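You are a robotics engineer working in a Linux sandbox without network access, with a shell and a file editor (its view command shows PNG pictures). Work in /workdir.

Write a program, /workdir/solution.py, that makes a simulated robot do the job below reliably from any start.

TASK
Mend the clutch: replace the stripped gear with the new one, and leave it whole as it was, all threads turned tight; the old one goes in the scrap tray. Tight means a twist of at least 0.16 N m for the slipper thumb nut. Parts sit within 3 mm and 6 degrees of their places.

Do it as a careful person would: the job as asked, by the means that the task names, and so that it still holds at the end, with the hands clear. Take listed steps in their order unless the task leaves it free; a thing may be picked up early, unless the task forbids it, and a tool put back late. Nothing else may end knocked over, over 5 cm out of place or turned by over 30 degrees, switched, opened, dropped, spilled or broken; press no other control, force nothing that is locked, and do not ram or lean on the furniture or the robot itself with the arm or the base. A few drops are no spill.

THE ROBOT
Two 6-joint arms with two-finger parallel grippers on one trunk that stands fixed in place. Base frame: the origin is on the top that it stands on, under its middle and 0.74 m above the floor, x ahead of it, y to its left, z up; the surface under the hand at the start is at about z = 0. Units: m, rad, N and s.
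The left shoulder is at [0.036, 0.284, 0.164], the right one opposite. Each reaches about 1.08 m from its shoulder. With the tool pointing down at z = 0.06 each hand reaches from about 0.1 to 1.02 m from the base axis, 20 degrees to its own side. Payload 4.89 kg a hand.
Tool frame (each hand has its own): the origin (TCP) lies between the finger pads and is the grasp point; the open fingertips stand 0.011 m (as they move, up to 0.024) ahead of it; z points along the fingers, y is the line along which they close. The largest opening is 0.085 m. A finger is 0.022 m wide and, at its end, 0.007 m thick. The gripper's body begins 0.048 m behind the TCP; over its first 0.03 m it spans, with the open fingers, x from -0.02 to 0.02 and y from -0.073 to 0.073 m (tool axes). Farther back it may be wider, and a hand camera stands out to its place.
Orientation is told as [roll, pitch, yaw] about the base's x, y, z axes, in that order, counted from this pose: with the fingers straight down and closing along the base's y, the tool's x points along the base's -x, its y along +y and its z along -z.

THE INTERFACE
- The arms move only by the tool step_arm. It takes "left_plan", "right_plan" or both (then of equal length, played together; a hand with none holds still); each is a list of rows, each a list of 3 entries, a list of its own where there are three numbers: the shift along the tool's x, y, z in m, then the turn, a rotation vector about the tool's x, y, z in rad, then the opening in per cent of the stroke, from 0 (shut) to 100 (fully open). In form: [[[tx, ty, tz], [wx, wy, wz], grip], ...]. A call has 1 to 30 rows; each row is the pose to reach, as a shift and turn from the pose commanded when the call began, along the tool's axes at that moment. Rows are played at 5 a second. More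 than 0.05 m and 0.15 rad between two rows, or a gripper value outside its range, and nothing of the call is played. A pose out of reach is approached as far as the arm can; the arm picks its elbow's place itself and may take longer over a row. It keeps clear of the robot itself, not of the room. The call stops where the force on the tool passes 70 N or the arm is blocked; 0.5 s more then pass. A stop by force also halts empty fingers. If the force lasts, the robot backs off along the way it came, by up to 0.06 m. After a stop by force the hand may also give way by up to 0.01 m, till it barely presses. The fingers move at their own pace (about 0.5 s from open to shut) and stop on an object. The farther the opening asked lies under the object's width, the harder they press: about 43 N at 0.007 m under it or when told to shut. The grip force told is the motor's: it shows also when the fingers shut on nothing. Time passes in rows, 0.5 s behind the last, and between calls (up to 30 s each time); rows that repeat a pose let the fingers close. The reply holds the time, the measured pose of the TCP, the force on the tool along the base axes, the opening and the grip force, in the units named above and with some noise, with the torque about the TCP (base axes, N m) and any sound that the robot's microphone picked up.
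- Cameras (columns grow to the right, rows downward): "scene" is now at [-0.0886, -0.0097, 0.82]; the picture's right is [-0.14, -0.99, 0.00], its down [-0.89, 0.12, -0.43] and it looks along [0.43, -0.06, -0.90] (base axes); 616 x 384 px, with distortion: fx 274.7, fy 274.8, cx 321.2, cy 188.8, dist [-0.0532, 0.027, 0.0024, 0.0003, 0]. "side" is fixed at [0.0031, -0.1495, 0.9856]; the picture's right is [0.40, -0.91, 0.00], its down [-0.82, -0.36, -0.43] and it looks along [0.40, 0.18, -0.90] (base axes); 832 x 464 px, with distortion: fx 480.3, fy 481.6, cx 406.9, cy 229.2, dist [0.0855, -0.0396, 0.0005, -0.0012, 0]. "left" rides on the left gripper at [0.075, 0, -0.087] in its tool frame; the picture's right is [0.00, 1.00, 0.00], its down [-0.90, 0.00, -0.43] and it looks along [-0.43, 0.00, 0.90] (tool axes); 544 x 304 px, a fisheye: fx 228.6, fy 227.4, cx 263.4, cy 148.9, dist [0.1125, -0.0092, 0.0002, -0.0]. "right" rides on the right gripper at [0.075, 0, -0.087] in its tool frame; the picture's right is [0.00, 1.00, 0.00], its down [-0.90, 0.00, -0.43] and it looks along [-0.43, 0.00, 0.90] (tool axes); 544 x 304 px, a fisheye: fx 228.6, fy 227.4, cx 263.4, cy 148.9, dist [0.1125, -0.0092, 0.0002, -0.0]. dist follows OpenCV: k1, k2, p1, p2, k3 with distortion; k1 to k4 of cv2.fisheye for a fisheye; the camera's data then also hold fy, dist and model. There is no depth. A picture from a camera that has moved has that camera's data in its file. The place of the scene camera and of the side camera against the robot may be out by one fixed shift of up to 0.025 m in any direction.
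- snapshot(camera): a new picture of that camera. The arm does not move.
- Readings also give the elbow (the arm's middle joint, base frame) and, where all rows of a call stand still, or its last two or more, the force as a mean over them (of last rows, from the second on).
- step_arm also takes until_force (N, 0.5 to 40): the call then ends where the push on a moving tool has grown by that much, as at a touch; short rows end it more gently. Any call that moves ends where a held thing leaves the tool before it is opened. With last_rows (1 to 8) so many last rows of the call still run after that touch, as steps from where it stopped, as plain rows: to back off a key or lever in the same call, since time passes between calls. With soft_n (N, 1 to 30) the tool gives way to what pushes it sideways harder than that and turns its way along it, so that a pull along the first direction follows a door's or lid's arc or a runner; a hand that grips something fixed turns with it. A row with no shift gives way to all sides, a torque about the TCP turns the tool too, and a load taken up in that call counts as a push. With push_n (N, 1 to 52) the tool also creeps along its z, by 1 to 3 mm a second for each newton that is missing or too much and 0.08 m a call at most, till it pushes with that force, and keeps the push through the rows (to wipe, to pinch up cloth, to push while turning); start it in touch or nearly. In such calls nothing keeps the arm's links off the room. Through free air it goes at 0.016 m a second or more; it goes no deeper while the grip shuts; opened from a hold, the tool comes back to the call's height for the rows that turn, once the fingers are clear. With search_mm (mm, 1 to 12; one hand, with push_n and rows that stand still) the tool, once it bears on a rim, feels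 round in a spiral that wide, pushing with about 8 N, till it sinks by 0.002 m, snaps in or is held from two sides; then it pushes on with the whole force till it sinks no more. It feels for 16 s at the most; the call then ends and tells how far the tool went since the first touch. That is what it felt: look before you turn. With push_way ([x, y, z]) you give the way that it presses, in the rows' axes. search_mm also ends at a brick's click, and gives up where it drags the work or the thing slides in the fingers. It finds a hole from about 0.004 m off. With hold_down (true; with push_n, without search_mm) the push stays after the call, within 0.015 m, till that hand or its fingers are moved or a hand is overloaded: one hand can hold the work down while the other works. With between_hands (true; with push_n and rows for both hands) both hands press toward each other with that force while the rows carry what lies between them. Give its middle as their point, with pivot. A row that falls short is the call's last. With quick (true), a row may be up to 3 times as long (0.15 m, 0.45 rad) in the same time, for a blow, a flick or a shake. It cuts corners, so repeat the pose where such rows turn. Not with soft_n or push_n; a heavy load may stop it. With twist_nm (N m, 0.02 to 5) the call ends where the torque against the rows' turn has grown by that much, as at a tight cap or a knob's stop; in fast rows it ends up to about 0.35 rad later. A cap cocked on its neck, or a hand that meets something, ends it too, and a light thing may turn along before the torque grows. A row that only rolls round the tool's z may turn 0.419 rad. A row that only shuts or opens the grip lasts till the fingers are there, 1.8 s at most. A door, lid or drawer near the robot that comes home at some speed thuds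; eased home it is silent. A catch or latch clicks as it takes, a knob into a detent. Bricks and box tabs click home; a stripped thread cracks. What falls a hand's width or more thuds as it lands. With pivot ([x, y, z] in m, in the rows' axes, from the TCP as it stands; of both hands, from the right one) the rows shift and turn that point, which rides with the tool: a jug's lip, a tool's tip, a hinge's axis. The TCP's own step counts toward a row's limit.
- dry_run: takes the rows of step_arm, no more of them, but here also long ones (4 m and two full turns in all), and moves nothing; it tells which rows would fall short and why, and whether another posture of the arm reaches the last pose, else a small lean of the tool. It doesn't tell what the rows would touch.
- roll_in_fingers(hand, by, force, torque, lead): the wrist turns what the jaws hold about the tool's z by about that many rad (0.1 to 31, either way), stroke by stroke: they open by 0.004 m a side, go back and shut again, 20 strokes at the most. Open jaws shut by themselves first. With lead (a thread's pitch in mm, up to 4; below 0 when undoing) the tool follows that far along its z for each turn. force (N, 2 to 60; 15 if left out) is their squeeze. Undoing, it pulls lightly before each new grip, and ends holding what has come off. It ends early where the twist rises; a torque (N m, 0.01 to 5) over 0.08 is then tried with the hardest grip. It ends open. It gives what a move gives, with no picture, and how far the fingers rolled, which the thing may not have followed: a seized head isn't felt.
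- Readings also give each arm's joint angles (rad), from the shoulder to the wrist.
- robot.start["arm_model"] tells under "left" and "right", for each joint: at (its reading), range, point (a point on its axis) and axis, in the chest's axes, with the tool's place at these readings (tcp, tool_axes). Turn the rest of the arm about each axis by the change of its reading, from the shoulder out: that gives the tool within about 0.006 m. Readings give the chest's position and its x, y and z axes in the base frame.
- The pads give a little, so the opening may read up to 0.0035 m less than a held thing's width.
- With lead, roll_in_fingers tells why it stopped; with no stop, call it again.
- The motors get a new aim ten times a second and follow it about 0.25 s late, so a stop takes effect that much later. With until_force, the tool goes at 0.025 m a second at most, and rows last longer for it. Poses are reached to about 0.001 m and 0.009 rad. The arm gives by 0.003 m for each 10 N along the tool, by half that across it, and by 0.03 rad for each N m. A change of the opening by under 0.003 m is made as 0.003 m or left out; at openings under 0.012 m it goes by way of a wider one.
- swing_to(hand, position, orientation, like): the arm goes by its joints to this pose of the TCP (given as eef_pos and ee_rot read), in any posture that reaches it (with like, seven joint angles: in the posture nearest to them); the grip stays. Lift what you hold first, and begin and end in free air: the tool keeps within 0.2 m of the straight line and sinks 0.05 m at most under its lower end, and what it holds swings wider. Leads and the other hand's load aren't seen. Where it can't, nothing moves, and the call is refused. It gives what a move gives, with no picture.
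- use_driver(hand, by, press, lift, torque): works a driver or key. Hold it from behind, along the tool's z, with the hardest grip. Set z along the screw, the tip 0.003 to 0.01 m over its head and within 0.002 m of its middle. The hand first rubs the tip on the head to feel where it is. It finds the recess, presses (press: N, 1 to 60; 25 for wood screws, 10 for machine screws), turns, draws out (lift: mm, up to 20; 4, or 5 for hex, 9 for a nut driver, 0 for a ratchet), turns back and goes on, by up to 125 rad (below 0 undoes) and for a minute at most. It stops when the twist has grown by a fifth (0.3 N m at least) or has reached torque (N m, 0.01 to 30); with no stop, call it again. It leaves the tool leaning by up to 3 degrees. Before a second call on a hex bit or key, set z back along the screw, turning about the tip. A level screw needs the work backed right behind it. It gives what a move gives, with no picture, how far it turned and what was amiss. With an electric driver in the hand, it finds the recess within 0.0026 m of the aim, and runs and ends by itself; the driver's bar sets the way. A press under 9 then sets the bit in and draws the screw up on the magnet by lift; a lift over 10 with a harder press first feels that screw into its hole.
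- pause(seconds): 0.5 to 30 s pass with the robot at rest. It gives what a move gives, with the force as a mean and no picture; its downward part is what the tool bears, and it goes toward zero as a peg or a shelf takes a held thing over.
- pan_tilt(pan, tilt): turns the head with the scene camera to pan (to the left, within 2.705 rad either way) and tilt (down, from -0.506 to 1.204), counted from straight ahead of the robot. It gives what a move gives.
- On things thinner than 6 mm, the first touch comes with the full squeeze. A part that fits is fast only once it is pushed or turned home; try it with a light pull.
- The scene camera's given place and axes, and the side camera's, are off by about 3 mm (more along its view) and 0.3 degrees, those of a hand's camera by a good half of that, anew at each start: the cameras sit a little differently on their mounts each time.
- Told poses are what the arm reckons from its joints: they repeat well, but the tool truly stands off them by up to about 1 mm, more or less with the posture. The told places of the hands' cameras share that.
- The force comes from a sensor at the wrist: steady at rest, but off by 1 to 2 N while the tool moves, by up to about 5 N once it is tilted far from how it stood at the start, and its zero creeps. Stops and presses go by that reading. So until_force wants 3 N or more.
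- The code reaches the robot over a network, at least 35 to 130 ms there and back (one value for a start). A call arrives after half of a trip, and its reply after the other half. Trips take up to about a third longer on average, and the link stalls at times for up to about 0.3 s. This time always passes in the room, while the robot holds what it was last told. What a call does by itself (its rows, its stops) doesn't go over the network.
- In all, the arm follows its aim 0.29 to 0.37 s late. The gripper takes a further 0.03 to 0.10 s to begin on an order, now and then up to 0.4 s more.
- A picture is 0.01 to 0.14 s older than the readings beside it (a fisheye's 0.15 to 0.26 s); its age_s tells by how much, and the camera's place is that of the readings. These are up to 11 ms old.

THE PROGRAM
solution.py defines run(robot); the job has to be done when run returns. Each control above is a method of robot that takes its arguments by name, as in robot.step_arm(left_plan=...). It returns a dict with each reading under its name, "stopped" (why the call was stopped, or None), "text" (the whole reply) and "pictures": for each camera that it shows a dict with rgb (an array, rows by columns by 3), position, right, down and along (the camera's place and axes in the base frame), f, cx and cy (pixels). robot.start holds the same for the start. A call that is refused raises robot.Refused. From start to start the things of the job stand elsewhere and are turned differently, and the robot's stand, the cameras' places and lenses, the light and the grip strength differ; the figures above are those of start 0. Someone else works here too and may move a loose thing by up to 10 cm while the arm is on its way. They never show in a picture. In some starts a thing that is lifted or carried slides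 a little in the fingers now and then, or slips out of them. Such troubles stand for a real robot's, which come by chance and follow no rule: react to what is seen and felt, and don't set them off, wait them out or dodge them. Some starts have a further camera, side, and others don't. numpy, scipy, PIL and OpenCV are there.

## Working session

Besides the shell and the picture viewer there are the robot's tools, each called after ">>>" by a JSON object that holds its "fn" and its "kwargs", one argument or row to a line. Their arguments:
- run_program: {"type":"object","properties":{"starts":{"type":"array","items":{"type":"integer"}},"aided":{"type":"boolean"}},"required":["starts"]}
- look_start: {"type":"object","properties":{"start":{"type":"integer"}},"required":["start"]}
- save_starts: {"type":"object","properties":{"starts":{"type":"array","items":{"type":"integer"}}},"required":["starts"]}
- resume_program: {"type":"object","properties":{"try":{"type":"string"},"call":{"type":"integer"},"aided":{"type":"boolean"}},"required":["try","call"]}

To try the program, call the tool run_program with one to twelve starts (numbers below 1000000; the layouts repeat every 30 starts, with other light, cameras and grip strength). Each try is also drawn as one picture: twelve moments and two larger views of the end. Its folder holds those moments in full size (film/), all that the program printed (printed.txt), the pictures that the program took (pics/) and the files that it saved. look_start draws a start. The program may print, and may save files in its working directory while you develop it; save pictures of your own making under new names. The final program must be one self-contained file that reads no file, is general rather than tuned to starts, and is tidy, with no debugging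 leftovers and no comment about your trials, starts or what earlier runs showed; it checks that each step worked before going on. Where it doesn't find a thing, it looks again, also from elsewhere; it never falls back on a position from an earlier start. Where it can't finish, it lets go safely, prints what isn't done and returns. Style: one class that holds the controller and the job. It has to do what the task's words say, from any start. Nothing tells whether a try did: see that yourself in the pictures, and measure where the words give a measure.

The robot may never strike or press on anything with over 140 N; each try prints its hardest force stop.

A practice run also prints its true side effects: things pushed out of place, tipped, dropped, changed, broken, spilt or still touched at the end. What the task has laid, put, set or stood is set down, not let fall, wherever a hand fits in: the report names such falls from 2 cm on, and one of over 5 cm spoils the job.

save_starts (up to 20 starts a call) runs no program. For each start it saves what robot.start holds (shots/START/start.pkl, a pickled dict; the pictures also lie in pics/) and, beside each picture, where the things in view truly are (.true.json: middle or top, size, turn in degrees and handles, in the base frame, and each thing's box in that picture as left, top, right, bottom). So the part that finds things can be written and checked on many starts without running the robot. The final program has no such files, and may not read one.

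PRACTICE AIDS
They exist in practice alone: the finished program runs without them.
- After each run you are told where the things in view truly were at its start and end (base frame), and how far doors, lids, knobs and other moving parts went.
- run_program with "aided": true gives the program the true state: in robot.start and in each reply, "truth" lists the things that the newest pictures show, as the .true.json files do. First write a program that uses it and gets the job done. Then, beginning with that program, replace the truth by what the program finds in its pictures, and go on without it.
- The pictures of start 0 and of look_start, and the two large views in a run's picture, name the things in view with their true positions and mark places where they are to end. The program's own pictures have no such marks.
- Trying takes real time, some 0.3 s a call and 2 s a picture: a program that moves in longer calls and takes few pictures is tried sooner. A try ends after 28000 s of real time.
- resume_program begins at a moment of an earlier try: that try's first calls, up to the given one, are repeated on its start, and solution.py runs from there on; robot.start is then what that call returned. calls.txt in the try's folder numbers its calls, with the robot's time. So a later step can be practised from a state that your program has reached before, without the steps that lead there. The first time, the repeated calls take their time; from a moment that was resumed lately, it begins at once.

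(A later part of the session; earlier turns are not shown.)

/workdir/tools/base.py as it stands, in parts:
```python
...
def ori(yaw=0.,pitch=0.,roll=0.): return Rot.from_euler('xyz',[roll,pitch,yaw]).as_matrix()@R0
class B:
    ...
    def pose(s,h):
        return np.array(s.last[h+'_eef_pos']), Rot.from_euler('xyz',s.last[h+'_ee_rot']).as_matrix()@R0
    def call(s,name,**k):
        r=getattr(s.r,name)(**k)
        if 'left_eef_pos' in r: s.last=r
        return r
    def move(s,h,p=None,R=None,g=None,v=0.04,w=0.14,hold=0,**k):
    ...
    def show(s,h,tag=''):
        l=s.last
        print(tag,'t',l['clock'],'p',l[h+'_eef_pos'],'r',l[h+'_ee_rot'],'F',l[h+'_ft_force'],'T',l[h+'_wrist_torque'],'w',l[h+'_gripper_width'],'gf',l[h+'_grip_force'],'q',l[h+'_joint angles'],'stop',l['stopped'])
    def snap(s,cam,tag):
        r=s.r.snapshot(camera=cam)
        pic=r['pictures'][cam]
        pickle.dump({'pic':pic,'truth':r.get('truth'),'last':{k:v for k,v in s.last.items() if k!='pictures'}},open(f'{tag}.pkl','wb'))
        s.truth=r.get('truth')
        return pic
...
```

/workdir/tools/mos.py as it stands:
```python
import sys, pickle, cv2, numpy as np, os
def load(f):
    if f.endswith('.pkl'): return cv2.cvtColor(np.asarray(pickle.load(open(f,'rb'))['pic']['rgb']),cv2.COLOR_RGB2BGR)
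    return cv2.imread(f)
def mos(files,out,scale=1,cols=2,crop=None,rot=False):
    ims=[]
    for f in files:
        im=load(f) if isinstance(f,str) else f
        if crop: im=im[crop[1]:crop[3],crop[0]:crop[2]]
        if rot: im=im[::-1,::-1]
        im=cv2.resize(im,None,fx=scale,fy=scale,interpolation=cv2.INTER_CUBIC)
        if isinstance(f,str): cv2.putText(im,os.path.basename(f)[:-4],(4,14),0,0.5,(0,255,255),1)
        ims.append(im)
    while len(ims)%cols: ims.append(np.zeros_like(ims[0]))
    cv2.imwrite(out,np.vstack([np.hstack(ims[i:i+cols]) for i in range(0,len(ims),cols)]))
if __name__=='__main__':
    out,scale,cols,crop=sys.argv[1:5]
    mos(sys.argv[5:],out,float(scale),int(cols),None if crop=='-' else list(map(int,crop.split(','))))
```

>>> {"fn": "run_program", "kwargs": {
  "starts": [0],
  "aided": true
}}

```text
start 0: the program ran to its end; ended at 86 s after 638 calls; force stops 0; side effects: none; picture: runs/010_start0/film.png
truly, at the start (base frame, m): new gear middle [0.232, 0.137, 0.02], turned -109.0 degrees; pressure plate middle [0.24, 0.0, 0.093], turned -90.0 degrees; slipper coil middle [0.24, 0.0, 0.107], turned -90.0 degrees; slipper thumb nut middle [0.24, 0.0, 0.121], turned -90.0 degrees; stripped gear middle [0.24, 0.0, 0.083], turned -90.0 degrees; scrap tray top [0.332, -0.17, 0.004], turned -90.0 degrees; leaflet middle [0.556, 0.046, 0.133], turned -90.0 degrees; buggy wheel middle [0.6, -0.32, 0.013], turned 90.0 degrees; buggy wheel middle [0.53, -0.43, 0.013], turned 165.0 degrees; buggy wheel middle [0.615, -0.4, 0.013], turned 115.0 degrees; scrap tray middle [0.332, -0.17, 0.012], turned -90.0 degrees; buggy wheel middle [0.59, -0.48, 0.013], turned 140.0 degrees; rod end middle [0.323, 0.305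, 0.027], turned -90.0 degrees; short green coil middle [0.323, 0.359, 0.042], turned -90.0 degrees; leaflet middle [0.519, 0.51, 0.133], turned -90.0 degrees
truly, at the end (base frame, m): new gear middle [0.232, 0.137, 0.02], turned -109.0 degrees; pressure plate middle [0.24, 0.0, 0.093], turned -90.0 degrees; slipper coil middle [0.24, 0.0, 0.107], turned -90.0 degrees; slipper thumb nut middle [0.24, 0.0, 0.121], turned -90.0 degrees; stripped gear middle [0.24, 0.0, 0.083], turned -90.0 degrees; scrap tray top [0.332, -0.17, 0.004], turned -90.0 degrees; gear board middle [0.274, 0.123, 0.011], turned -109.0 degrees; scrap tray middle [0.332, -0.17, 0.012], turned -90.0 degrees; clutch board middle [0.205, -0.205, 0.011], turned -90.0 degrees; leaflet middle [0.556, 0.046, 0.133], turned -90.0 degrees; rod end middle [0.323, 0.305, 0.027], turned -90.0 degrees; spring cup middle [0.251, 0.305, 0.019], turned -90.0 degrees; peg board middle [0.285, 0.332, 0.01], turned -90.0 degrees; short green coil middle [0.323, 0.359, 0.042], turned -90.0 degrees; preload collar middle [0.251, 0.359, 0.013], turned -90.0 degrees; buggy wheel middle [0.53, -0.43, 0.013], turned 165.0 degrees
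```

```bash
cd /workdir; R=runs/010_start0; cat $R/log.txt | cut -c1-1100
```

```text
 t 4.8 p [0.3602, 0.4997, 0.4006] r [0.0, 0.0, 0.0] F [0.0, -1.3, 0.1] T [0.19, -0.02, 0.02] w 0.0853 gf 0.1 q [-0.705, -0.485, 0.0, 1.791, 1.306, 1.571, -0.705] stop None
 t 4.8 p [0.3599, -0.4997, 0.3999] r [0.004, -0.003, 0.0] F [-0.3, -0.3, 0.8] T [0.04, -0.02, 0.0] w 0.0853 gf 0.1 q [-0.71, -0.487, 0.0, 1.794, 1.307, 1.567, -0.71] stop None
dict_keys([])
[0.073, 0.151, 0.04] 0.7605271339416504 {'stopped': None, 'text': 'right hand would fall short: row 1, 2, 3, 4, 5 (row 1: the arm would meet the other arm; short by 0.065 m and 0.0 rad; no clear posture reaches the last pose from here; it does with the tool turned by [0.227, 0.14, 0.0] rad about the base axes)', 'right hand would fall short': 'row 1, 2, 3, 4, 5 (row 1: the arm would meet the other arm; short by 0.065 m and 0.0 rad; no clear posture reaches the last pose from here; it does with the tool turned by [0.227, 0.14, 0.0] rad about the base axes)', 'truth': [{'name': 'new gear', 'centre': [0.232, 0.137, 0.02], 'size': [0.051, 0.051, 0.008], 'yaw': -109.0, 'tilt': 0, 'foot_top_z': [0.016, 0.024]}, {'name': 'pressure plate', 'centre': [0.24, 0.0, 0.093], 'size': [0.039, 0.039, 0.012], 'yaw': -90.0, 'tilt': 0, 'foot_top_z': [0.087, 0.099]}, {'name': 'slipper coil', 'centre': [0.24, 0.0, 0.107], 'size': [0.015, 0.015, 0.016], 'yaw': -90.0, 'tilt': 0, 'foot_top_z': [0.099, 0.115]}, {'name': 'slipper thumb nut', 'centre': [0.24, 0.0, 0.121], 'size': [0.026, 0.025, 0.012], 'yaw': -
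[0.3, 0.1, 0.04] 0.12128138542175293 {'stopped': None, 'text': 'right hand would fall short: row 5 (row 5: joint 6 at its end (1 is at the shoulder); short by 0.001 m and 0.541 rad; another posture of the arm reaches the last pose)', 'right hand would fall short': 'row 5 (row 5: joint 6 at its end (1 is at the shoulder); short by 0.001 m and 0.541 rad; another posture of the arm reaches the last pose)', 'truth': [{'name': 'new gear', 'centre': [0.232, 0.137, 0.02], 'size': [0.051, 0.051, 0.008], 'yaw': -109.0, 'tilt': 0, 'foot_top_z': [0.016, 0.024]}, {'name': 'pressure plate', 'centre': [0.24, 0.0, 0.093], 'size': [0.039, 0.039, 0.012], 'yaw': -90.0, 'tilt': 0, 'foot_top_z': [0.087, 0.099]}, {'name': 'slipper coil', 'centre': [0.24, 0.0, 0.107], 'size': [0.015, 0.015, 0.016], 'yaw': -90.0, 'tilt': 0, 'foot_top_z': [0.099, 0.115]}, {'name': 'slipper thumb nut', 'centre': [0.24, 0.0, 0.121], 'size': [0.026, 0.025, 0.012], 'yaw': -90.0, 'tilt': 0, 'foot_top_z': [0.115, 0.127]}, {'name': 'stripped gear', 'centre': [0.24, 0.0, 0.083], 'size': [0.051, 0.051, 0.008], 'yaw': -90.0, 'tilt': 
[0.14, -0.05, 0.14] 0.2647976875305176 {'stopped': None, 'text': 'right hand would fall short: row 5 (row 5: joint 6 at its end (1 is at the shoulder); short by 0.001 m and 0.436 rad; another posture of the arm reaches the last pose)', 'right hand would fall short': 'row 5 (row 5: joint 6 at its end (1 is at the shoulder); short by 0.001 m and 0.436 rad; another posture of the arm reaches the last pose)', 'truth': [{'name': 'new gear', 'centre': [0.232, 0.137, 0.02], 'size': [0.051, 0.051, 0.008], 'yaw': -109.0, 'tilt': 0, 'foot_top_z': [0.016, 0.024]}, {'name': 'pressure plate', 'centre': [0.24, 0.0, 0.093], 'size': [0.039, 0.039, 0.012], 'yaw': -90.0, 'tilt': 0, 'foot_top_z': [0.087, 0.099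]}, {'name': 'slipper coil', 'centre': [0.24, 0.0, 0.107], 'size': [0.015, 0.015, 0.016], 'yaw': -90.0, 'tilt': 0, 'foot_top_z': [0.099, 0.115]}, {'name': 'slipper thumb nut', 'centre': [0.24, 0.0, 0.121], 'size': [0.026, 0.025, 0.012], 'yaw': -90.0, 'tilt': 0, 'foot_top_z': [0.115, 0.127]}, {'name': 'stripped gear', 'centre': [0.24, 0.0, 0.083], 'size': [0.051, 0.051, 0.008], 'yaw': -90.0, 'tilt'
[0.1, -0.3, 0.03] 0.4664294719696045 {'stopped': None, 'text': "right hand would fall short: row 1, 2, 3, 4, 5 (row 1: the arm would meet the robot's body; short by 0.04 m and 0.0 rad; no clear posture reaches the last pose from here; it does with the tool turned by [-0.506, 0.105, 0.0] rad about the base axes)", 'right hand would fall short': "row 1, 2, 3, 4, 5 (row 1: the arm would meet the robot's body; short by 0.04 m and 0.0 rad; no clear posture reaches the last pose from here; it does with the tool turned by [-0.506, 0.105, 0.0] rad about the base axes)", 'truth': [{'name': 'new gear', 'centre': [0.232, 0.137, 0.02], 'size': [0.051, 0.051, 0.008], 'yaw': -109.0, 'tilt': 0, 'foot_top_z': [0.016, 0.024]}, {'name': 'pressure plate', 'centre': [0.24, 0.0, 0.093], 'size': [0.039, 0.039, 0.012], 'yaw': -90.0, 'tilt': 0, 'foot_top_z': [0.087, 0.099]}, {'name': 'slipper coil', 'centre': [0.24, 0.0, 0.107], 'size': [0.015, 0.015, 0.016], 'yaw': -90.0, 'tilt': 0, 'foot_top_z': [0.099, 0.115]}, {'name': 'slipper thumb nut', 'centre': [0.24, 0.0, 0.121], 'size': [0.026, 0.025, 0.012], 'ya
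```

```bash
cd /workdir; cat > tools/drymap.py <<'EOF'
import json,sys,numpy as np,re,collections
d=json.load(open(sys.argv[1]))
def code(t):
    if 'fall short' not in t: return '.'
    if 'other arm' in t: return 'o'
    if "robot's body" in t: return 'B'
    if 'joint' in t: return 'j'
    if 'itself' in t: return 's'
    return '?'
print(collections.Counter(re.sub(r'[-\d.]+','N',t.split('(',1)[-1].split(';')[0]) for t in d.values()))
for h in ('right','left'):
    yaws=((0,1.57,3.0,-1.5) if h=='right' else (0,-1.57,-3.0,1.5))
    print(h,yaws,'columns y=+0.3..-0.3')
    for x in np.arange(0.0,0.41,0.05)[::-1]:
        print(f'{x:.2f} ','   '.join(''.join(code(d[k]) if (k:=f'{h} {x:.2f} {y:.2f} {yaw}') in d else ' ' for y in np.arange(-0.3,0.31,0.05)[::-1]) for yaw in yaws))
EOF
python3 tools/drymap.py runs/010_start0/dry.json; python3 tools/mos.py view/a.png 2 1 - runs/010_start0/sc.pkl
```

```text
Counter({'every row is in reach': 266, 'row N: the arm would meet the other arm': 184, "row N: the arm would meet the robot's body": 170, 'row N: joint N at its end (N is at the shoulder)': 4})
right (0, 1.57, 3.0, -1.5) columns y=+0.3..-0.3
0.40  .............                                                
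0.35  .............                                                
0.30  oo...........                                                
0.25  oo..........B                                                
0.20  ooo........BB   ooo........BB   ooo........Bj   oooo.......BB
0.15  oooo......BBB   ooo.......BBB   oooo......BBj   oooo......BBB
0.10  ooooo.B...BBB   ooooo.B...BBB   ooooo.....BBB   ooooo.B...BBB
0.05  oooooBBB..BBB   oooooBBB..BBB   oooooBBB..BBB   oooooBBB..BBB
0.00  oooooBBBB.BBB   oooooBBB..BBB   oooooBBBB.BBB   oooooBBBB.BBB
left (0, -1.57, -3.0, 1.5) columns y=+0.3..-0.3
0.40  .............                                                
0.35  .............                                                
0.30  ...........oo                                                
0.25  B..........oo                                                
0.20  BB........ooo   BB........ooo   jB........ooo   BB.......oooo
0.15  BBB......oooo   BBB.......ooo   jBB......oooo   BBB......oooo
0.10  BBB...B.ooooo   BBB...B.ooooo   BBB.....ooooo   BBB...B.ooooo
0.05  BBB..BBBooooo   BBB..BBBooooo   BBB..BBBooooo   BBB..BBBooooo
0.00  BBB.BBBBooooo   BBB..BBBooooo   BBB.BBBBooooo   BBB.BBBBooooo
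```

View /workdir/view/a.png

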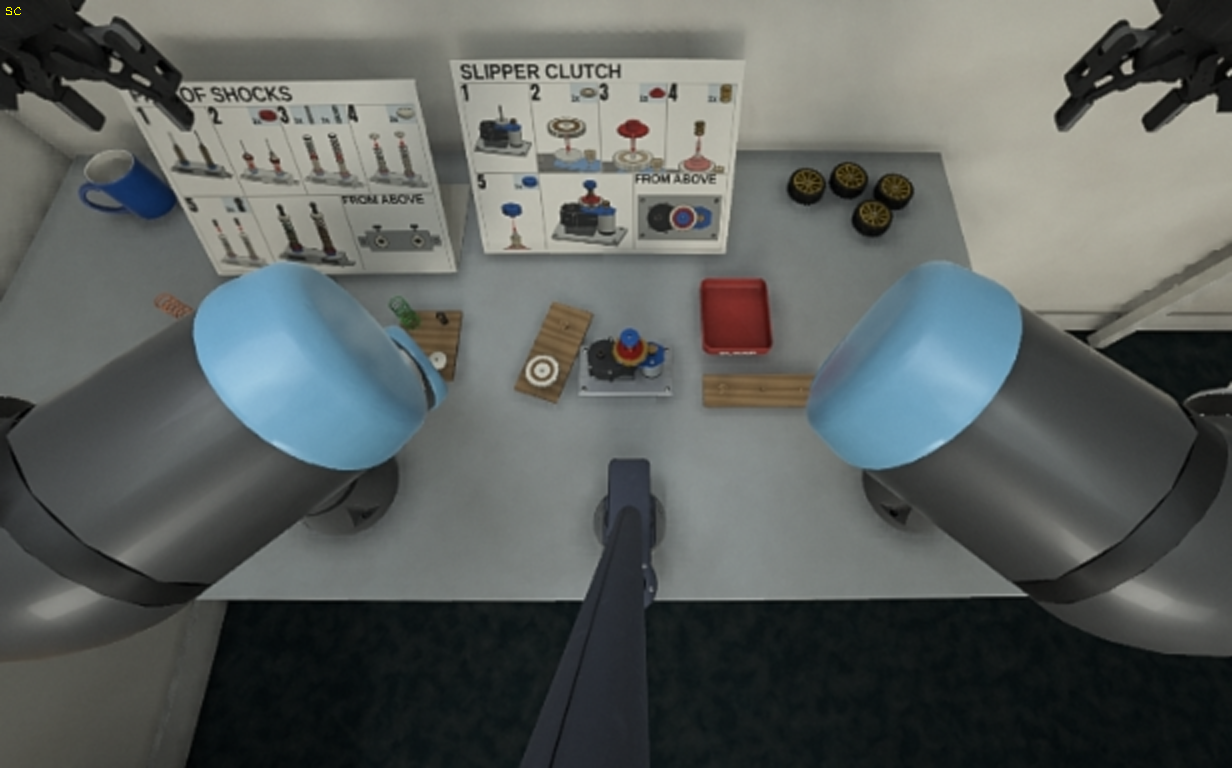

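```bash
cd /workdir; cat > tools/e6.py <<'EOF'
import sys, time, json
def run(robot):
    sys.stdout=open('log.txt','w',buffering=1)
    b=B(robot)
    def dry(h,poses):
        p0,Rc=b.pose(h)
        rows=[[list(Rc.T@(np.array(p)-p0)),[0,0,-yaw],100] for p,yaw in poses]
        return robot.dry_run(**{h+'_plan':rows})
    b.move('left',[0.45,0.25,0.5])
    for a in np.arange(-0.2,2.31,0.5):
        b.move('left',[0.06+0.42*np.cos(a),0.42+0.42*np.sin(a),0.55],ori(a)); b.show('left')
    for k,(pan,tilt) in enumerate([(1.3,0.6),(2.5,0.6),(-1.8,0.6),(0,1.2)]):
        r=b.call('pan_tilt',pan=pan,tilt=tilt); b.snap('scene',f'sc{k}')
    b.move('right',[0.27,-0.1,0.36]); b.move('right',[0.27,0.0,0.2])
    out={}
    for h in ('right',):
        for x in np.arange(0.0,0.41,0.05):
            for y in np.arange(-0.3,0.31,0.05):
                for yaw in ((0,1.57,3.0,-1.5) if h=='right' else (0,-1.57,-3.0,1.5)):
                    if x>0.22 and yaw!=0 or y<-0.01: continue
                    r=dry(h,[([0.27,0,0.2],yaw),([0.2,y,0.2],yaw),([x,y,0.2],yaw),([x,y,0.1],yaw),([x,y,0.03],yaw)])
                    out[f'{h} {x:.2f} {y:.2f} {yaw}']=r['text']
    json.dump(out,open('dry.json','w'))
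EOF
cat tools/base.py tools/e6.py > solution.py; python3 -c "import solution"
```

```text
(no output)
```

>>> {"fn": "run_program", "kwargs": {
  "starts": [19],
  "aided": true
}}

```text
start 19: the program ran to its end; ended at 30 s after 185 calls; force stops 0; side effects: none; picture: runs/011_start19/film.png
truly, at the start (base frame, m): new gear middle [0.194, 0.146, 0.02], turned -115.0 degrees; pressure plate middle [0.14, -0.05, 0.093], turned -90.0 degrees; slipper coil middle [0.14, -0.05, 0.107], turned -90.0 degrees; slipper thumb nut middle [0.14, -0.05, 0.121], turned -90.0 degrees; stripped gear middle [0.14, -0.05, 0.083], turned -90.0 degrees; scrap tray top [0.232, -0.22, 0.004], turned -90.0 degrees; leaflet middle [0.464, -0.096, 0.133], turned -94.0 degrees; buggy wheel middle [0.5, -0.37, 0.013], turned 90.0 degrees; buggy wheel middle [0.515, -0.45, 0.013], turned 115.0 degrees; gear board middle [0.234, 0.128, 0.011], turned -115.0 degrees; buggy wheel middle [0.43, -0.48, 0.013], turned 165.0 degrees; rod end middle [0.223, 0.255, 0.027], turned -90.0 degrees
truly, at the end (base frame, m): new gear middle [0.194, 0.146, 0.02], turned -115.0 degrees; pressure plate middle [0.14, -0.05, 0.093], turned -90.0 degrees; slipper coil middle [0.14, -0.05, 0.107], turned -90.0 degrees; slipper thumb nut middle [0.14, -0.05, 0.121], turned -90.0 degrees; stripped gear middle [0.14, -0.05, 0.083], turned -90.0 degrees; scrap tray top [0.232, -0.22, 0.004], turned -90.0 degrees; gear board middle [0.234, 0.128, 0.011], turned -115.0 degrees; leaflet middle [0.464, -0.096, 0.133], turned -94.0 degrees; scrap tray middle [0.232, -0.22, 0.012], turned -90.0 degrees; rod end middle [0.223, 0.255, 0.027], turned -90.0 degrees; spring cup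 middle [0.151, 0.255, 0.019], turned -90.0 degrees; short green coil middle [0.223, 0.309, 0.042], turned -90.0 degrees; peg board middle [0.185, 0.282, 0.01], turned -90.0 degrees; clutch board middle [0.105, -0.255, 0.011], turned -90.0 degrees; preload collar middle [0.151, 0.309, 0.013], turned -90.0 degrees
```

```bash
cd /workdir; R=runs/011_start19; tail -1 $R/log.txt | cut -c1-300; python3 tools/drymap.py $R/dry.json | head -11;  python3 tools/mos.py view/a.png 1 2 - $R/sc?.pkl
```

```text
 t 8.9 p [0.3891, 0.6607, 0.5492] r [-0.005, 0.0, 0.633] F [0.6, -0.1, -0.3] T [0.0, 0.08, -0.01] w 0.085 gf 0.0 q [-0.969, -0.115, 0.0, 1.134, 1.018, 1.566, -0.335] stop stopped in row 2 (left hand): the arm was blocked (upper arm on something outside); the commanded pose is now the measured one
Counter({'row N: the arm would meet the other arm': 72, 'every row is in reach': 69, "row N: the arm would meet the robot's body": 27})
right (0, 1.57, 3.0, -1.5) columns y=+0.3..-0.3
0.40  ooo....                                                      
0.35  ooo....                                                      
0.30  ooo....                                                      
0.25  ooo....                                                      
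0.20  ooo....         ooo....         ooo....         ooo....      
0.15  ooo....         ooo....         ooo....         ooo....      
0.10  ooo...B         ooo...B         ooo....         ooo...B      
0.05  ooo..BB         ooo..BB         ooo..BB         ooo..BB      
0.00  oooBBBB         oooBBBB         oooBBBB         oooBBBB      
```

View /workdir/view/a.png

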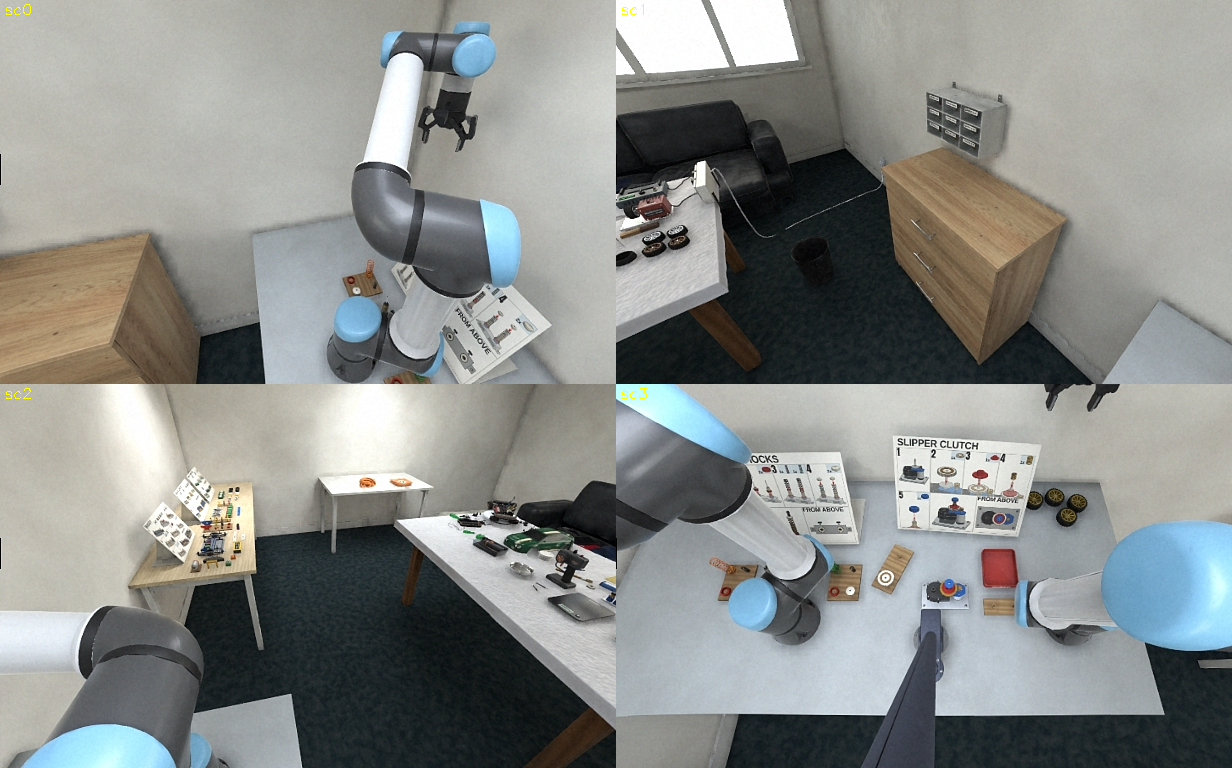

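```bash
cd /workdir; python3 - <<'EOF'
s=open('tools/e6.py').read()
a=s.index("    b.move('left',[0.45"); c=s.index("    b.move('right',[0.27,-0.1")
s=s[:a]+'''    p=b.pose('left')[0]; b.move('left',[p[0]-0.05,p[1],0.5])
    for a in np.arange(0.0,2.01,0.4):
        b.move('left',[0.06+0.2*np.cos(a)-0.134*np.sin(a),0.42-0.2*np.sin(a)-0.134*np.cos(a),0.6],ori(-a)); b.show('left')
    for k,(pan,tilt) in enumerate([(1.3,0.6),(0,1.2)]):
        r=b.call('pan_tilt',pan=pan,tilt=tilt); b.snap('scene',f'sc{k}')
'''+s[c:]
open('tools/e6.py','w').write(s)
EOF
cat tools/base.py tools/e6.py > solution.py; python3 -c "import solution"
```

```text
(no output)
```

>>> {"fn": "run_program", "kwargs": {
  "starts": [19],
  "aided": true
}}

```text
start 19: the program ran to its end; ended at 25 s after 181 calls; force stops 0; side effects: none; picture: runs/012_start19/film.png
truly, at the start (base frame, m): new gear middle [0.194, 0.146, 0.02], turned -115.0 degrees; pressure plate middle [0.14, -0.05, 0.093], turned -90.0 degrees; slipper coil middle [0.14, -0.05, 0.107], turned -90.0 degrees; slipper thumb nut middle [0.14, -0.05, 0.121], turned -90.0 degrees; stripped gear middle [0.14, -0.05, 0.083], turned -90.0 degrees; scrap tray top [0.232, -0.22, 0.004], turned -90.0 degrees; leaflet middle [0.464, -0.096, 0.133], turned -94.0 degrees; buggy wheel middle [0.5, -0.37, 0.013], turned 90.0 degrees; buggy wheel middle [0.515, -0.45, 0.013], turned 115.0 degrees; gear board middle [0.234, 0.128, 0.011], turned -115.0 degrees; buggy wheel middle [0.43, -0.48, 0.013], turned 165.0 degrees; rod end middle [0.223, 0.255, 0.027], turned -90.0 degrees
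truly, at the end (base frame, m): new gear middle [0.194, 0.146, 0.02], turned -115.0 degrees; pressure plate middle [0.14, -0.05, 0.093], turned -90.0 degrees; slipper coil middle [0.14, -0.05, 0.107], turned -90.0 degrees; slipper thumb nut middle [0.14, -0.05, 0.121], turned -90.0 degrees; stripped gear middle [0.14, -0.05, 0.083], turned -90.0 degrees; scrap tray top [0.232, -0.22, 0.004], turned -90.0 degrees; gear board middle [0.234, 0.128, 0.011], turned -115.0 degrees; leaflet middle [0.464, -0.096, 0.133], turned -94.0 degrees; scrap tray middle [0.232, -0.22, 0.012], turned -90.0 degrees; rod end middle [0.223, 0.255, 0.027], turned -90.0 degrees; spring cup middle [0.151, 0.255, 0.019], turned -90.0 degrees; short green coil middle [0.223, 0.309, 0.042], turned -90.0 degrees; peg board middle [0.185, 0.282, 0.01], turned -90.0 degrees; clutch board middle [0.105, -0.255, 0.011], turned -90.0 degrees; preload collar middle [0.151, 0.309, 0.013], turned -90.0 degrees
```

```bash
cd /workdir; R=runs/012_start19; cat $R/log.txt | cut -c1-300; python3 tools/drymap.py $R/dry.json | head -11;  python3 tools/mos.py view/a.png 1 2 - $R/sc?.pkl
```

```text
 t 3.6 p [0.2608, 0.2861, 0.6006] r [-0.004, -0.004, -0.003] F [0.1, 0.2, -0.2] T [-0.04, -0.02, -0.03] w 0.085 gf 0.1 q [-0.003, -0.403, 0.0, 1.152, 0.75, 1.567, -0.007] stop None
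 t 4.9 p [0.1917, 0.2181, 0.6002] r [0.005, 0.005, -0.4] F [0.6, -0.4, -0.3] T [0.05, 0.08, -0.02] w 0.085 gf 0.0 q [0.408, -0.398, 0.0, 1.147, 0.744, 1.576, 0.009] stop None
 t 6.2 p [0.1031, 0.1835, 0.5997] r [-0.002, 0.0, -0.798] F [0.3, -0.4, -0.6] T [0.04, 0.05, -0.01] w 0.085 gf 0.0 q [0.796, -0.405, 0.0, 1.155, 0.749, 1.569, -0.002] stop None
 t 7.4 p [0.008, 0.1854, 0.6005] r [0.0, -0.003, -1.201] F [1.0, 0.1, -0.6] T [-0.02, 0.14, -0.01] w 0.085 gf 0.2 q [1.197, -0.405, 0.0, 1.152, 0.75, 1.571, -0.003] stop None
 t 8.7 p [-0.08, 0.2238, 0.6001] r [0.0, -0.002, -1.597] F [0.7, -0.3, -0.5] T [0.03, 0.1, -0.01] w 0.085 gf 0.1 q [1.602, -0.403, 0.0, 1.152, 0.749, 1.571, 0.005] stop None
 t 10.0 p [-0.1447, 0.2933, 0.6002] r [0.0, -0.002, -2.0] F [1.0, -0.5, -0.4] T [0.08, 0.12, -0.03] w 0.085 gf 0.0 q [1.997, -0.405, 0.0, 1.152, 0.75, 1.571, -0.003] stop None
Counter({'every row is in reach': 122, "row N: the arm would meet the robot's body": 31, 'row N: the arm would meet the other arm': 15})
right (0, 1.57, 3.0, -1.5) columns y=+0.3..-0.3
0.40  .......                                                      
0.35  .......                                                      
0.30  .......                                                      
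0.25  .......                                                      
0.20  .......         .......         .......         .......      
0.15  B......         .......         .......         o......      
0.10  o.....B         o.....B         o......         oo....B      
0.05  oB...BB         o....BB         oB...BB         oo...BB      
0.00  o..BBBB         o..BBBB         oB.BBBB         o..BBBB      
```

View /workdir/view/a.png

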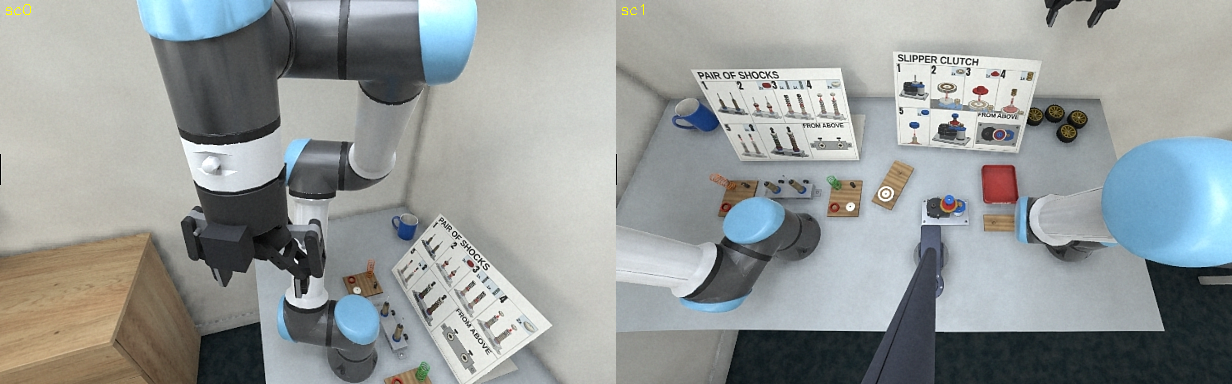

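```bash
cd /workdir; cat > tools/e7.py <<'EOF'
import sys, time, json
def run(robot):
    sys.stdout=open('log.txt','w',buffering=1)
    b=B(robot); h='right'
    cp,cR=b.pose(h)
    def go(p,R,tag,hold=0,v=0.04):
        nonlocal cp,cR
        p=np.array(p,float); d=cR.T@(p-cp); rv=Rot.from_matrix(cR.T@R).as_rotvec()
        n=int(max(1,np.ceil(np.linalg.norm(d)/v),np.ceil(np.linalg.norm(rv)/0.14)))
        rows=[[list(d*(i+1)/n),list(rv*(i+1)/n),100] for i in range(n)]
        r=b.call('step_arm',right_plan=rows+[rows[-1]]*hold); cp,cR=p,R
        mp,mR=b.pose(h)
        print(tag,'err mm',((mp-p)*1000).round(1),'mrad',(Rot.from_matrix(mR@R.T).as_rotvec()*1000).round(0),r['right_ft_force'])
    go([0.3,-0.15,0.33],ori(),'a'); P=np.array([0.24,0,0.2]); go(P,ori(),'b')
    for i in range(2): go(P,ori(),'hold',4)
    for k in (1,2,3,4,5,4,3,2,1,0): go(P+[0.0003*k,0,0],ori(),f'x{k}',1)
    for k in (1,2,3,4,3,2,1,0): go(P,ori(0,0.003*k),f'pitch{k}',1)
    for k in range(1,9): go(P-[0,0,0.005*k],ori(),f'z{k}',0,0.001)
    for k in range(3):
        go(P,ori(),'up'); go(P-[0,0,0.04],ori(),'down',0,0.005)
EOF
cat tools/base.py tools/e7.py > solution.py; python3 -c "import solution"
```

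```text
(no output)
```

>>> {"fn": "run_program", "kwargs": {
  "starts": [0]
}}

```text
start 0: the program ran to its end; ended at 54 s after 36 calls; force stops 0; side effects: none; picture: runs/013_start0/film.png
truly, at the start (base frame, m): new gear middle [0.232, 0.137, 0.02], turned -109.0 degrees; pressure plate middle [0.24, 0.0, 0.093], turned -90.0 degrees; slipper coil middle [0.24, 0.0, 0.107], turned -90.0 degrees; slipper thumb nut middle [0.24, 0.0, 0.121], turned -90.0 degrees; stripped gear middle [0.24, 0.0, 0.083], turned -90.0 degrees; scrap tray top [0.332, -0.17, 0.004], turned -90.0 degrees; leaflet middle [0.556, 0.046, 0.133], turned -90.0 degrees; buggy wheel middle [0.6, -0.32, 0.013], turned 90.0 degrees; buggy wheel middle [0.53, -0.43, 0.013], turned 165.0 degrees; buggy wheel middle [0.615, -0.4, 0.013], turned 115.0 degrees; scrap tray middle [0.332, -0.17, 0.012], turned -90.0 degrees; buggy wheel middle [0.59, -0.48, 0.013], turned 140.0 degrees; rod end middle [0.323, 0.305, 0.027], turned -90.0 degrees; short green coil middle [0.323, 0.359, 0.042], turned -90.0 degrees; leaflet middle [0.519, 0.51, 0.133], turned -90.0 degrees
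truly, at the end (base frame, m): new gear middle [0.232, 0.137, 0.02], turned -109.0 degrees; pressure plate middle [0.24, 0.0, 0.093], turned -90.0 degrees; slipper coil middle [0.24, 0.0, 0.107], turned -90.0 degrees; slipper thumb nut middle [0.24, 0.0, 0.121], turned -90.0 degrees; stripped gear middle [0.24, 0.0, 0.083], turned -90.0 degrees; scrap tray top [0.332, -0.17, 0.004], turned -90.0 degrees; gear board middle [0.274, 0.123, 0.011], turned -109.0 degrees; scrap tray middle [0.332, -0.17, 0.012], turned -90.0 degrees; clutch board middle [0.205, -0.205, 0.011], turned -90.0 degrees; leaflet middle [0.556, 0.046, 0.133], turned -90.0 degrees; spring cup middle [0.251, 0.305, 0.019], turned -90.0 degrees; rod end middle [0.323, 0.305, 0.027], turned -90.0 degrees; peg board middle [0.285, 0.332, 0.01], turned -90.0 degrees; short green coil middle [0.323, 0.359, 0.042], turned -90.0 degrees; preload collar middle [0.251, 0.359, 0.013], turned -90.0 degrees; leaflet middle [0.519, 0.51, 0.133], turned -90.0 degrees
```

```bash
cd /workdir; cat runs/013_start0/log.txt | tr -s ' '
```

```text
a err mm [-0.8 -0.2 0. ] mrad [-2. -2. -0.] [-0.9, -0.7, 0.6]
b err mm [-0.5 -0.3 -0.2] mrad [-3. 0. 0.] [0.3, -0.4, 0.9]
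hold err mm [-0.3 -0.2 -0.1] mrad [0. 0. 0.] [0.0, -0.5, 0.8]
hold err mm [-0.3 -0.2 -0.1] mrad [0. 0. 0.] [0.3, -0.4, 0.9]
x1 err mm [ 0.3 -0.3 0. ] mrad [0. 0. 0.] [0.2, -0.1, 0.8]
x2 err mm [ 0. -0.3 0. ] mrad [0. 0. 0.] [0.2, -0.2, 0.6]
x3 err mm [-0.3 -0.3 0. ] mrad [0. 0. 0.] [0.2, 0.3, 0.7]
x4 err mm [ 0.4 -0.3 -0.1] mrad [0. 0. 0.] [0.4, -0.2, 0.6]
x5 err mm [ 0.1 -0.4 -0.1] mrad [0. 0. 0.] [0.0, -0.2, 0.7]
x4 err mm [ 0.4 -0.4 -0.1] mrad [0. 0. 0.] [0.3, -0.3, 0.6]
x3 err mm [ 0.7 -0.3 -0.1] mrad [0. 0. 0.] [0.1, -0.3, 0.8]
x2 err mm [-0.1 -0. 0. ] mrad [0. 0. 0.] [-0.1, -0.2, 0.7]
x1 err mm [ 0.2 -0. -0.1] mrad [0. 0. 0.] [-0.1, -0.3, 0.6]
x0 err mm [ 0.5 -0. 0. ] mrad [0. 0. 0.] [0.2, -0.3, 0.8]
pitch1 err mm [ 0.5 -0. -0.1] mrad [ 0. -3. 0.] [-0.1, -0.5, 0.8]
pitch2 err mm [-0.4 -0.1 -0.2] mrad [ 1. 3. -0.] [0.2, -0.6, 0.7]
pitch3 err mm [-0.4 -0.1 -0.2] mrad [ 1. -0. -0.] [0.2, -0.5, 0.4]
pitch4 err mm [-0.4 -0.1 -0.1] mrad [ 1. -3. -0.] [0.2, -0.7, 0.4]
pitch3 err mm [-0.4 -0.1 -0.2] mrad [ 1. -0. -0.] [0.3, -0.6, 0.5]
pitch2 err mm [-0.4 -0.1 -0.2] mrad [ 1. 3. -0.] [0.1, -0.4, 0.7]
pitch1 err mm [-0.4 -0.1 -0.2] mrad [ 0. -3. 0.] [0.3, -0.9, 0.7]
pitch0 err mm [-0.5 -0.1 -0.2] mrad [0. 0. 0.] [0.5, -0.8, 0.7]
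z1 err mm [-0.2 0.1 0.5] mrad [0. 0. 0.] [-0.2, -0.1, 1.1]
z2 err mm [-0.2 -0. -0.1] mrad [0. 0. 0.] [0.0, -0.8, 0.8]
z3 err mm [-0.2 0.2 -0.3] mrad [0. 0. 0.] [-0.8, 0.0, 0.5]
z4 err mm [-0.2 0.2 0.4] mrad [0. 0. 0.] [-1.0, -0.2, 0.7]
z5 err mm [-0.1 0. -0.2] mrad [0. 0. 0.] [0.2, -0.8, 0.9]
z6 err mm [0.1 0.2 0.2] mrad [0. 0. 0.] [-0.2, -0.4, 1.1]
z7 err mm [0. 0.2 0.1] mrad [0. 0. 0.] [-0.3, -0.4, 0.4]
z8 err mm [ 0.1 0.2 -0.4] mrad [0. 0. 0.] [0.1, -0.4, 1.2]
up err mm [ 0.1 0.1 -0.1] mrad [2. 0. 0.] [-0.7, -0.1, 0.6]
down err mm [ 0.3 0.4 -0.2] mrad [0. 0. 0.] [0.2, -0.2, 0.7]
up err mm [-0.1 0.1 0. ] mrad [2. 0. 0.] [-0.8, -0.3, 0.4]
down err mm [0.3 0.1 0.2] mrad [0. 0. 0.] [-0.2, -0.3, 0.3]
up err mm [ 0.2 0.2 -0.2] mrad [2. 0. 0.] [-0.3, -0.4, 0.8]
down err mm [0.4 0.1 0.3] mrad [0. 0. 0.] [-0.2, -0.5, 0.8]
```

```bash
cd /workdir
cat > tools/aided.py <<'EOF'
import numpy as np, cv2, pickle, sys
from scipy.spatial.transform import Rotation as Rot
R0=np.diag([-1.,1.,-1.])
def ori(yaw=0.): return Rot.from_euler('z',yaw).as_matrix()@R0
NAMES=['new gear','stripped gear','pressure plate','slipper coil','slipper thumb nut','scrap tray','gear board','clutch board']
class Lost(Exception): pass
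class A:
    def __init__(s,robot):
        s.r=robot; s.last=robot.start; s.n=0; s.T={}; s.held=None; s.rel=None
        s.aim={}; s.g={'left':100,'right':100}
        for h in s.g: s.sync(h)
        s.truth(robot.start)
    def meas(s,h='right'):
        q=s.last[h+'_joint angles']; y=s.last[h+'_ee_rot'][2]; e=(q[0]-q[6])*(1 if h=='right' else -1)
        return np.array(s.last[h+'_eef_pos']), y+2*np.pi*round((e-y)/2/np.pi), Rot.from_euler('xyz',s.last[h+'_ee_rot']).as_matrix()@R0
    def sync(s,h='right'): s.aim[h]=s.meas(h)
    def truth(s,r):
        for t in r.get('truth') or []:
            if t['name'] in NAMES and 'centre' in t:
                n=t['name']; o=s.T.get(n); s.T[n]=t
                if n==s.held:
                    p,y,R=s.meas(); rel=np.r_[R.T@(np.array(t['centre'])-p)*1000,t['tilt']]
                    if s.rel is None or np.abs(rel-s.rel).max()>1.6: print('   ',s.n,'INHAND',n,rel.round(1),'t',s.last['clock']); s.rel=rel
                elif o and (np.abs(np.array(o['centre'])-t['centre']).max()>0.0015 or abs(o['tilt']-t['tilt'])>2): print('   ',s.n,'MOVED',n,o['centre'],o['yaw'],'->',t['centre'],t['yaw'],t['tilt'],'t',s.last['clock'],'hand',s.last['right_eef_pos'])
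    def call(s,name,**k):
        r=getattr(s.r,name)(**k); s.n+=1
        if 'left_eef_pos' in r: s.last=r
        ex=[l for l in r['text'].split('\n') if not l.startswith(('left','right','chest','head','clock','taken')) and 'as much as was asked' not in l]
        if ex: print('   ',s.n,name,ex)
        s.truth(r); return r
    def move(s,p,yaw=None,v=0.04,w=0.3,hold=0,g=None,h='right',**k):
        p0,y0,Rc=s.aim[h]; p=np.array(p,float); yaw=y0 if yaw is None else yaw
        if g is not None: s.g[h]=g/0.085*100
        n=int(max(1,np.ceil(np.linalg.norm(p-p0)/v),np.ceil(abs(yaw-y0)/0.13)))
        P=[(p0+(p-p0)*i/n,y0+(yaw-y0)*i/n) for i in range(1,n+1)]; P+=[P[-1]]*hold
        for i in range(0,len(P),30):
            p0,y0,Rc=s.aim[h]
            r=s.call('step_arm',**{h+'_plan':[[list(Rc.T@(a-p0)),list(Rot.from_matrix(Rc.T@ori(b)).as_rotvec()),s.g[h]] for a,b in P[i:i+30]]},**k)
            a,b=P[i:i+30][-1]; s.aim[h]=(a,b,ori(b))
            if r['stopped']:
                if 'as much as' in r['stopped']: s.aim[h]=(np.r_[a[:2],s.meas(h)[0][2]],b,ori(b))
                else: s.sync(h); raise Lost(r['stopped'])
                return r
        return r
    def fine(s,p,yaw=None,**k):
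        for i in range(3):
            s.move(p,yaw,hold=1,**k); a,b,R=s.aim['right']; m,_,mR=s.meas()
            e=np.round((m-a)/0.00115)*0.001; er=np.round(Rot.from_matrix(mR@R.T).as_rotvec()/0.011)*0.0087
            if not e.any() and not er.any(): return
            if np.abs(e).max()>0.01: raise Lost('short')
            s.aim['right']=(a+e,b,Rot.from_rotvec(er).as_matrix()@R)
    def grip(s,w): s.g['right']=w/0.085*100; s.call('step_arm',right_plan=[[[0,0,0],[0,0,0],s.g['right']]]*2)
    def snap(s,tag,cam='right'):
        r=s.call('snapshot',camera=cam)
        pickle.dump({'pic':r['pictures'][cam],'truth':dict(s.T),'last':{k:v for k,v in s.last.items() if k not in('pictures','truth')}},open(f'{s.n:03d}_{tag}.pkl','wb'))
    def pos(s,n): return np.array(s.T[n]['centre'])
    def pick(s,n,yaw):
        dz,wo,wc=G[n]; tag=n.split()[0 if 'gear' in n else -1]
        s.move([*s.pos(n)[:2],0.18],yaw,g=wo,hold=1); s.snap(tag+'_hi')
        s.move([*s.pos(n)[:2],0.18],yaw)
        s.move(s.pos(n)+[0,0,dz+0.04],hold=1,v=0.03); s.snap(tag+'_lo')
        s.fine(s.pos(n)+[0,0,dz],v=0.01); s.grip(wc); s.held=n; s.rel=None; s.snap(tag+'_grip'); print(s.n,'gripped',n,s.last['right_gripper_width'],s.last['right_grip_force'],s.last['right_ft_force'])
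    def lift(s):
        p=s.aim['right'][0]; s.move([*p[:2],p[2]+0.02 if p[2]<0.08 else 0.158],v=0.005); s.move([*p[:2],0.18],hold=1); s.snap(s.tag()+'_held')
    def tag(s): return s.held.split()[0 if 'gear' in s.held else -1]
    def put(s,xy,zc,yaw,shaft=False):
        n=s.held; dz,wo,wc=G[n]; tag=s.tag()
        s.move([*xy,0.18],yaw,hold=1); s.snap(tag+'_over')
        off=s.pos(n)-s.meas()[0]; off[:2]*=np.abs(off[:2])>0.0009; xy=np.array(xy)-off[:2]; z=zc-off[2]
        if shaft:
            s.fine([*xy,0.137-off[2]],v=0.01); s.snap(tag+'_tip')
            r=s.move([*xy,max(z-0.003,0.122-off[2])],v=0.001,until_force=7); print(s.n,'enter',s.meas()[0],s.last['right_ft_force'],s.pos(n))
            if s.T[n]['foot_top_z'][0]>0.1225:
                r=s.call('step_arm',right_plan=[[[0,0,0],[0,0,0],s.g['right']]]*3,push_n=8,search_mm=3); s.sync(); xy=s.aim['right'][0][:2]; print(s.n,'search',s.meas()[0],s.pos(n))
            if 'nut' in n: return
            r=s.move([*xy,z-0.004],v=0.002,until_force=10)
        else:
            s.move([*xy,z+0.012],v=0.03); s.move([*xy,z-0.004],v=0.0015,until_force=3)
        print(s.n,'put',n,s.meas()[0],s.last['right_ft_force'],s.pos(n)); s.held=None; s.grip(wo)
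        s.move([*xy,s.aim['right'][0][2]+0.04],v=0.01,hold=1); s.snap(tag+'_left'); s.move([*xy,0.18])
G={'new gear':(0.018,0.068,0.044),'stripped gear':(0.018,0.066,0.044),'pressure plate':(0.023,0.032,0.010),'slipper coil':(0.019,0.03,0.007),'slipper thumb nut':(0.019,0.04,0.017)}
def run(robot):
    sys.stdout=open('log.txt','w',buffering=1)
    s=A(robot)
    try:
        p=s.meas('left')[0]; s.move([p[0]-0.05,p[1],0.5],h='left')
        for a in np.arange(0.0,2.01,0.5): s.move([0.06+0.2*np.cos(a)-0.134*np.sin(a),0.42-0.2*np.sin(a)-0.134*np.cos(a),0.6],-a,h='left')
        p=s.meas()[0]; s.move([p[0]-0.03,p[1],0.42]); s.move([0.40,-0.25,0.45],0); s.call('pan_tilt',pan=0,tilt=1.2); s.snap('scene','scene')
        S=s.pos('stripped gear')[:2]; Y=np.pi/2
        s.move([S[0]+0.06,S[1],0.30],0,hold=1); s.snap('overview')
        s.move([*S,0.2],0,hold=1); s.snap('cal')
        for y in (0,np.pi,Y): s.move([*S,0.15],y,hold=1); s.snap('cal')
        s.pick('slipper thumb nut',Y)
        for i in range(3):
            r=s.call('roll_in_fingers',hand='right',by=-25,lead=-1.0,force=30)
            if r['stopped'] and 'come off' in r['stopped']: break
        else: raise Lost('not off')
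        s.sync(); s.lift(); s.put(S+[0.10,-0.075],0.006,2.0)
        s.pick('slipper coil',Y); s.lift(); s.put(S+[0.105,-0.03],0.008,2.0)
        s.pick('pressure plate',Y); s.lift(); s.put(S+[0.10,0.015],0.006,2.0)
        s.pick('stripped gear',Y); s.lift(); s.move([*s.pos('scrap tray')[:2],0.18],hold=1); s.snap('tray'); s.put(s.pos('scrap tray')[:2],0.008,Y)
        s.pick('new gear',Y); s.lift(); s.put(S,0.083,Y,True)
        s.pick('pressure plate',2.0); s.lift(); s.put(S,0.093,Y,True)
        s.pick('slipper coil',2.0); s.lift(); s.put(S,0.107,Y,True)
        s.pick('slipper thumb nut',2.0); s.lift(); s.put(S,0.127,Y,True)
        for i in range(3):
            r=s.call('roll_in_fingers',hand='right',by=25,lead=1.0,force=30,torque=0.3)
            if r['stopped']: break
        s.held=None; s.sync(); s.grip(0.06); s.move([*S,0.16],hold=1); s.snap('end'); s.move([*S,0.22])
    except Lost as e:
        print('LOST',e,s.last['right_gripper_width'],s.last['right_eef_pos']); s.snap('lost'); s.held=None; s.call('pause',seconds=3); s.snap('lost')
        s.move([*s.meas()[0][:2],0.28],g=0.085,hold=1); s.snap('lost')
    for n in NAMES[:5]: print('END',n,s.T[n]['centre'],s.T[n]['yaw'],s.T[n]['tilt'])
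EOF
cp tools/aided.py solution.py; python3 -c "import solution"
```

```text
(no output)
```

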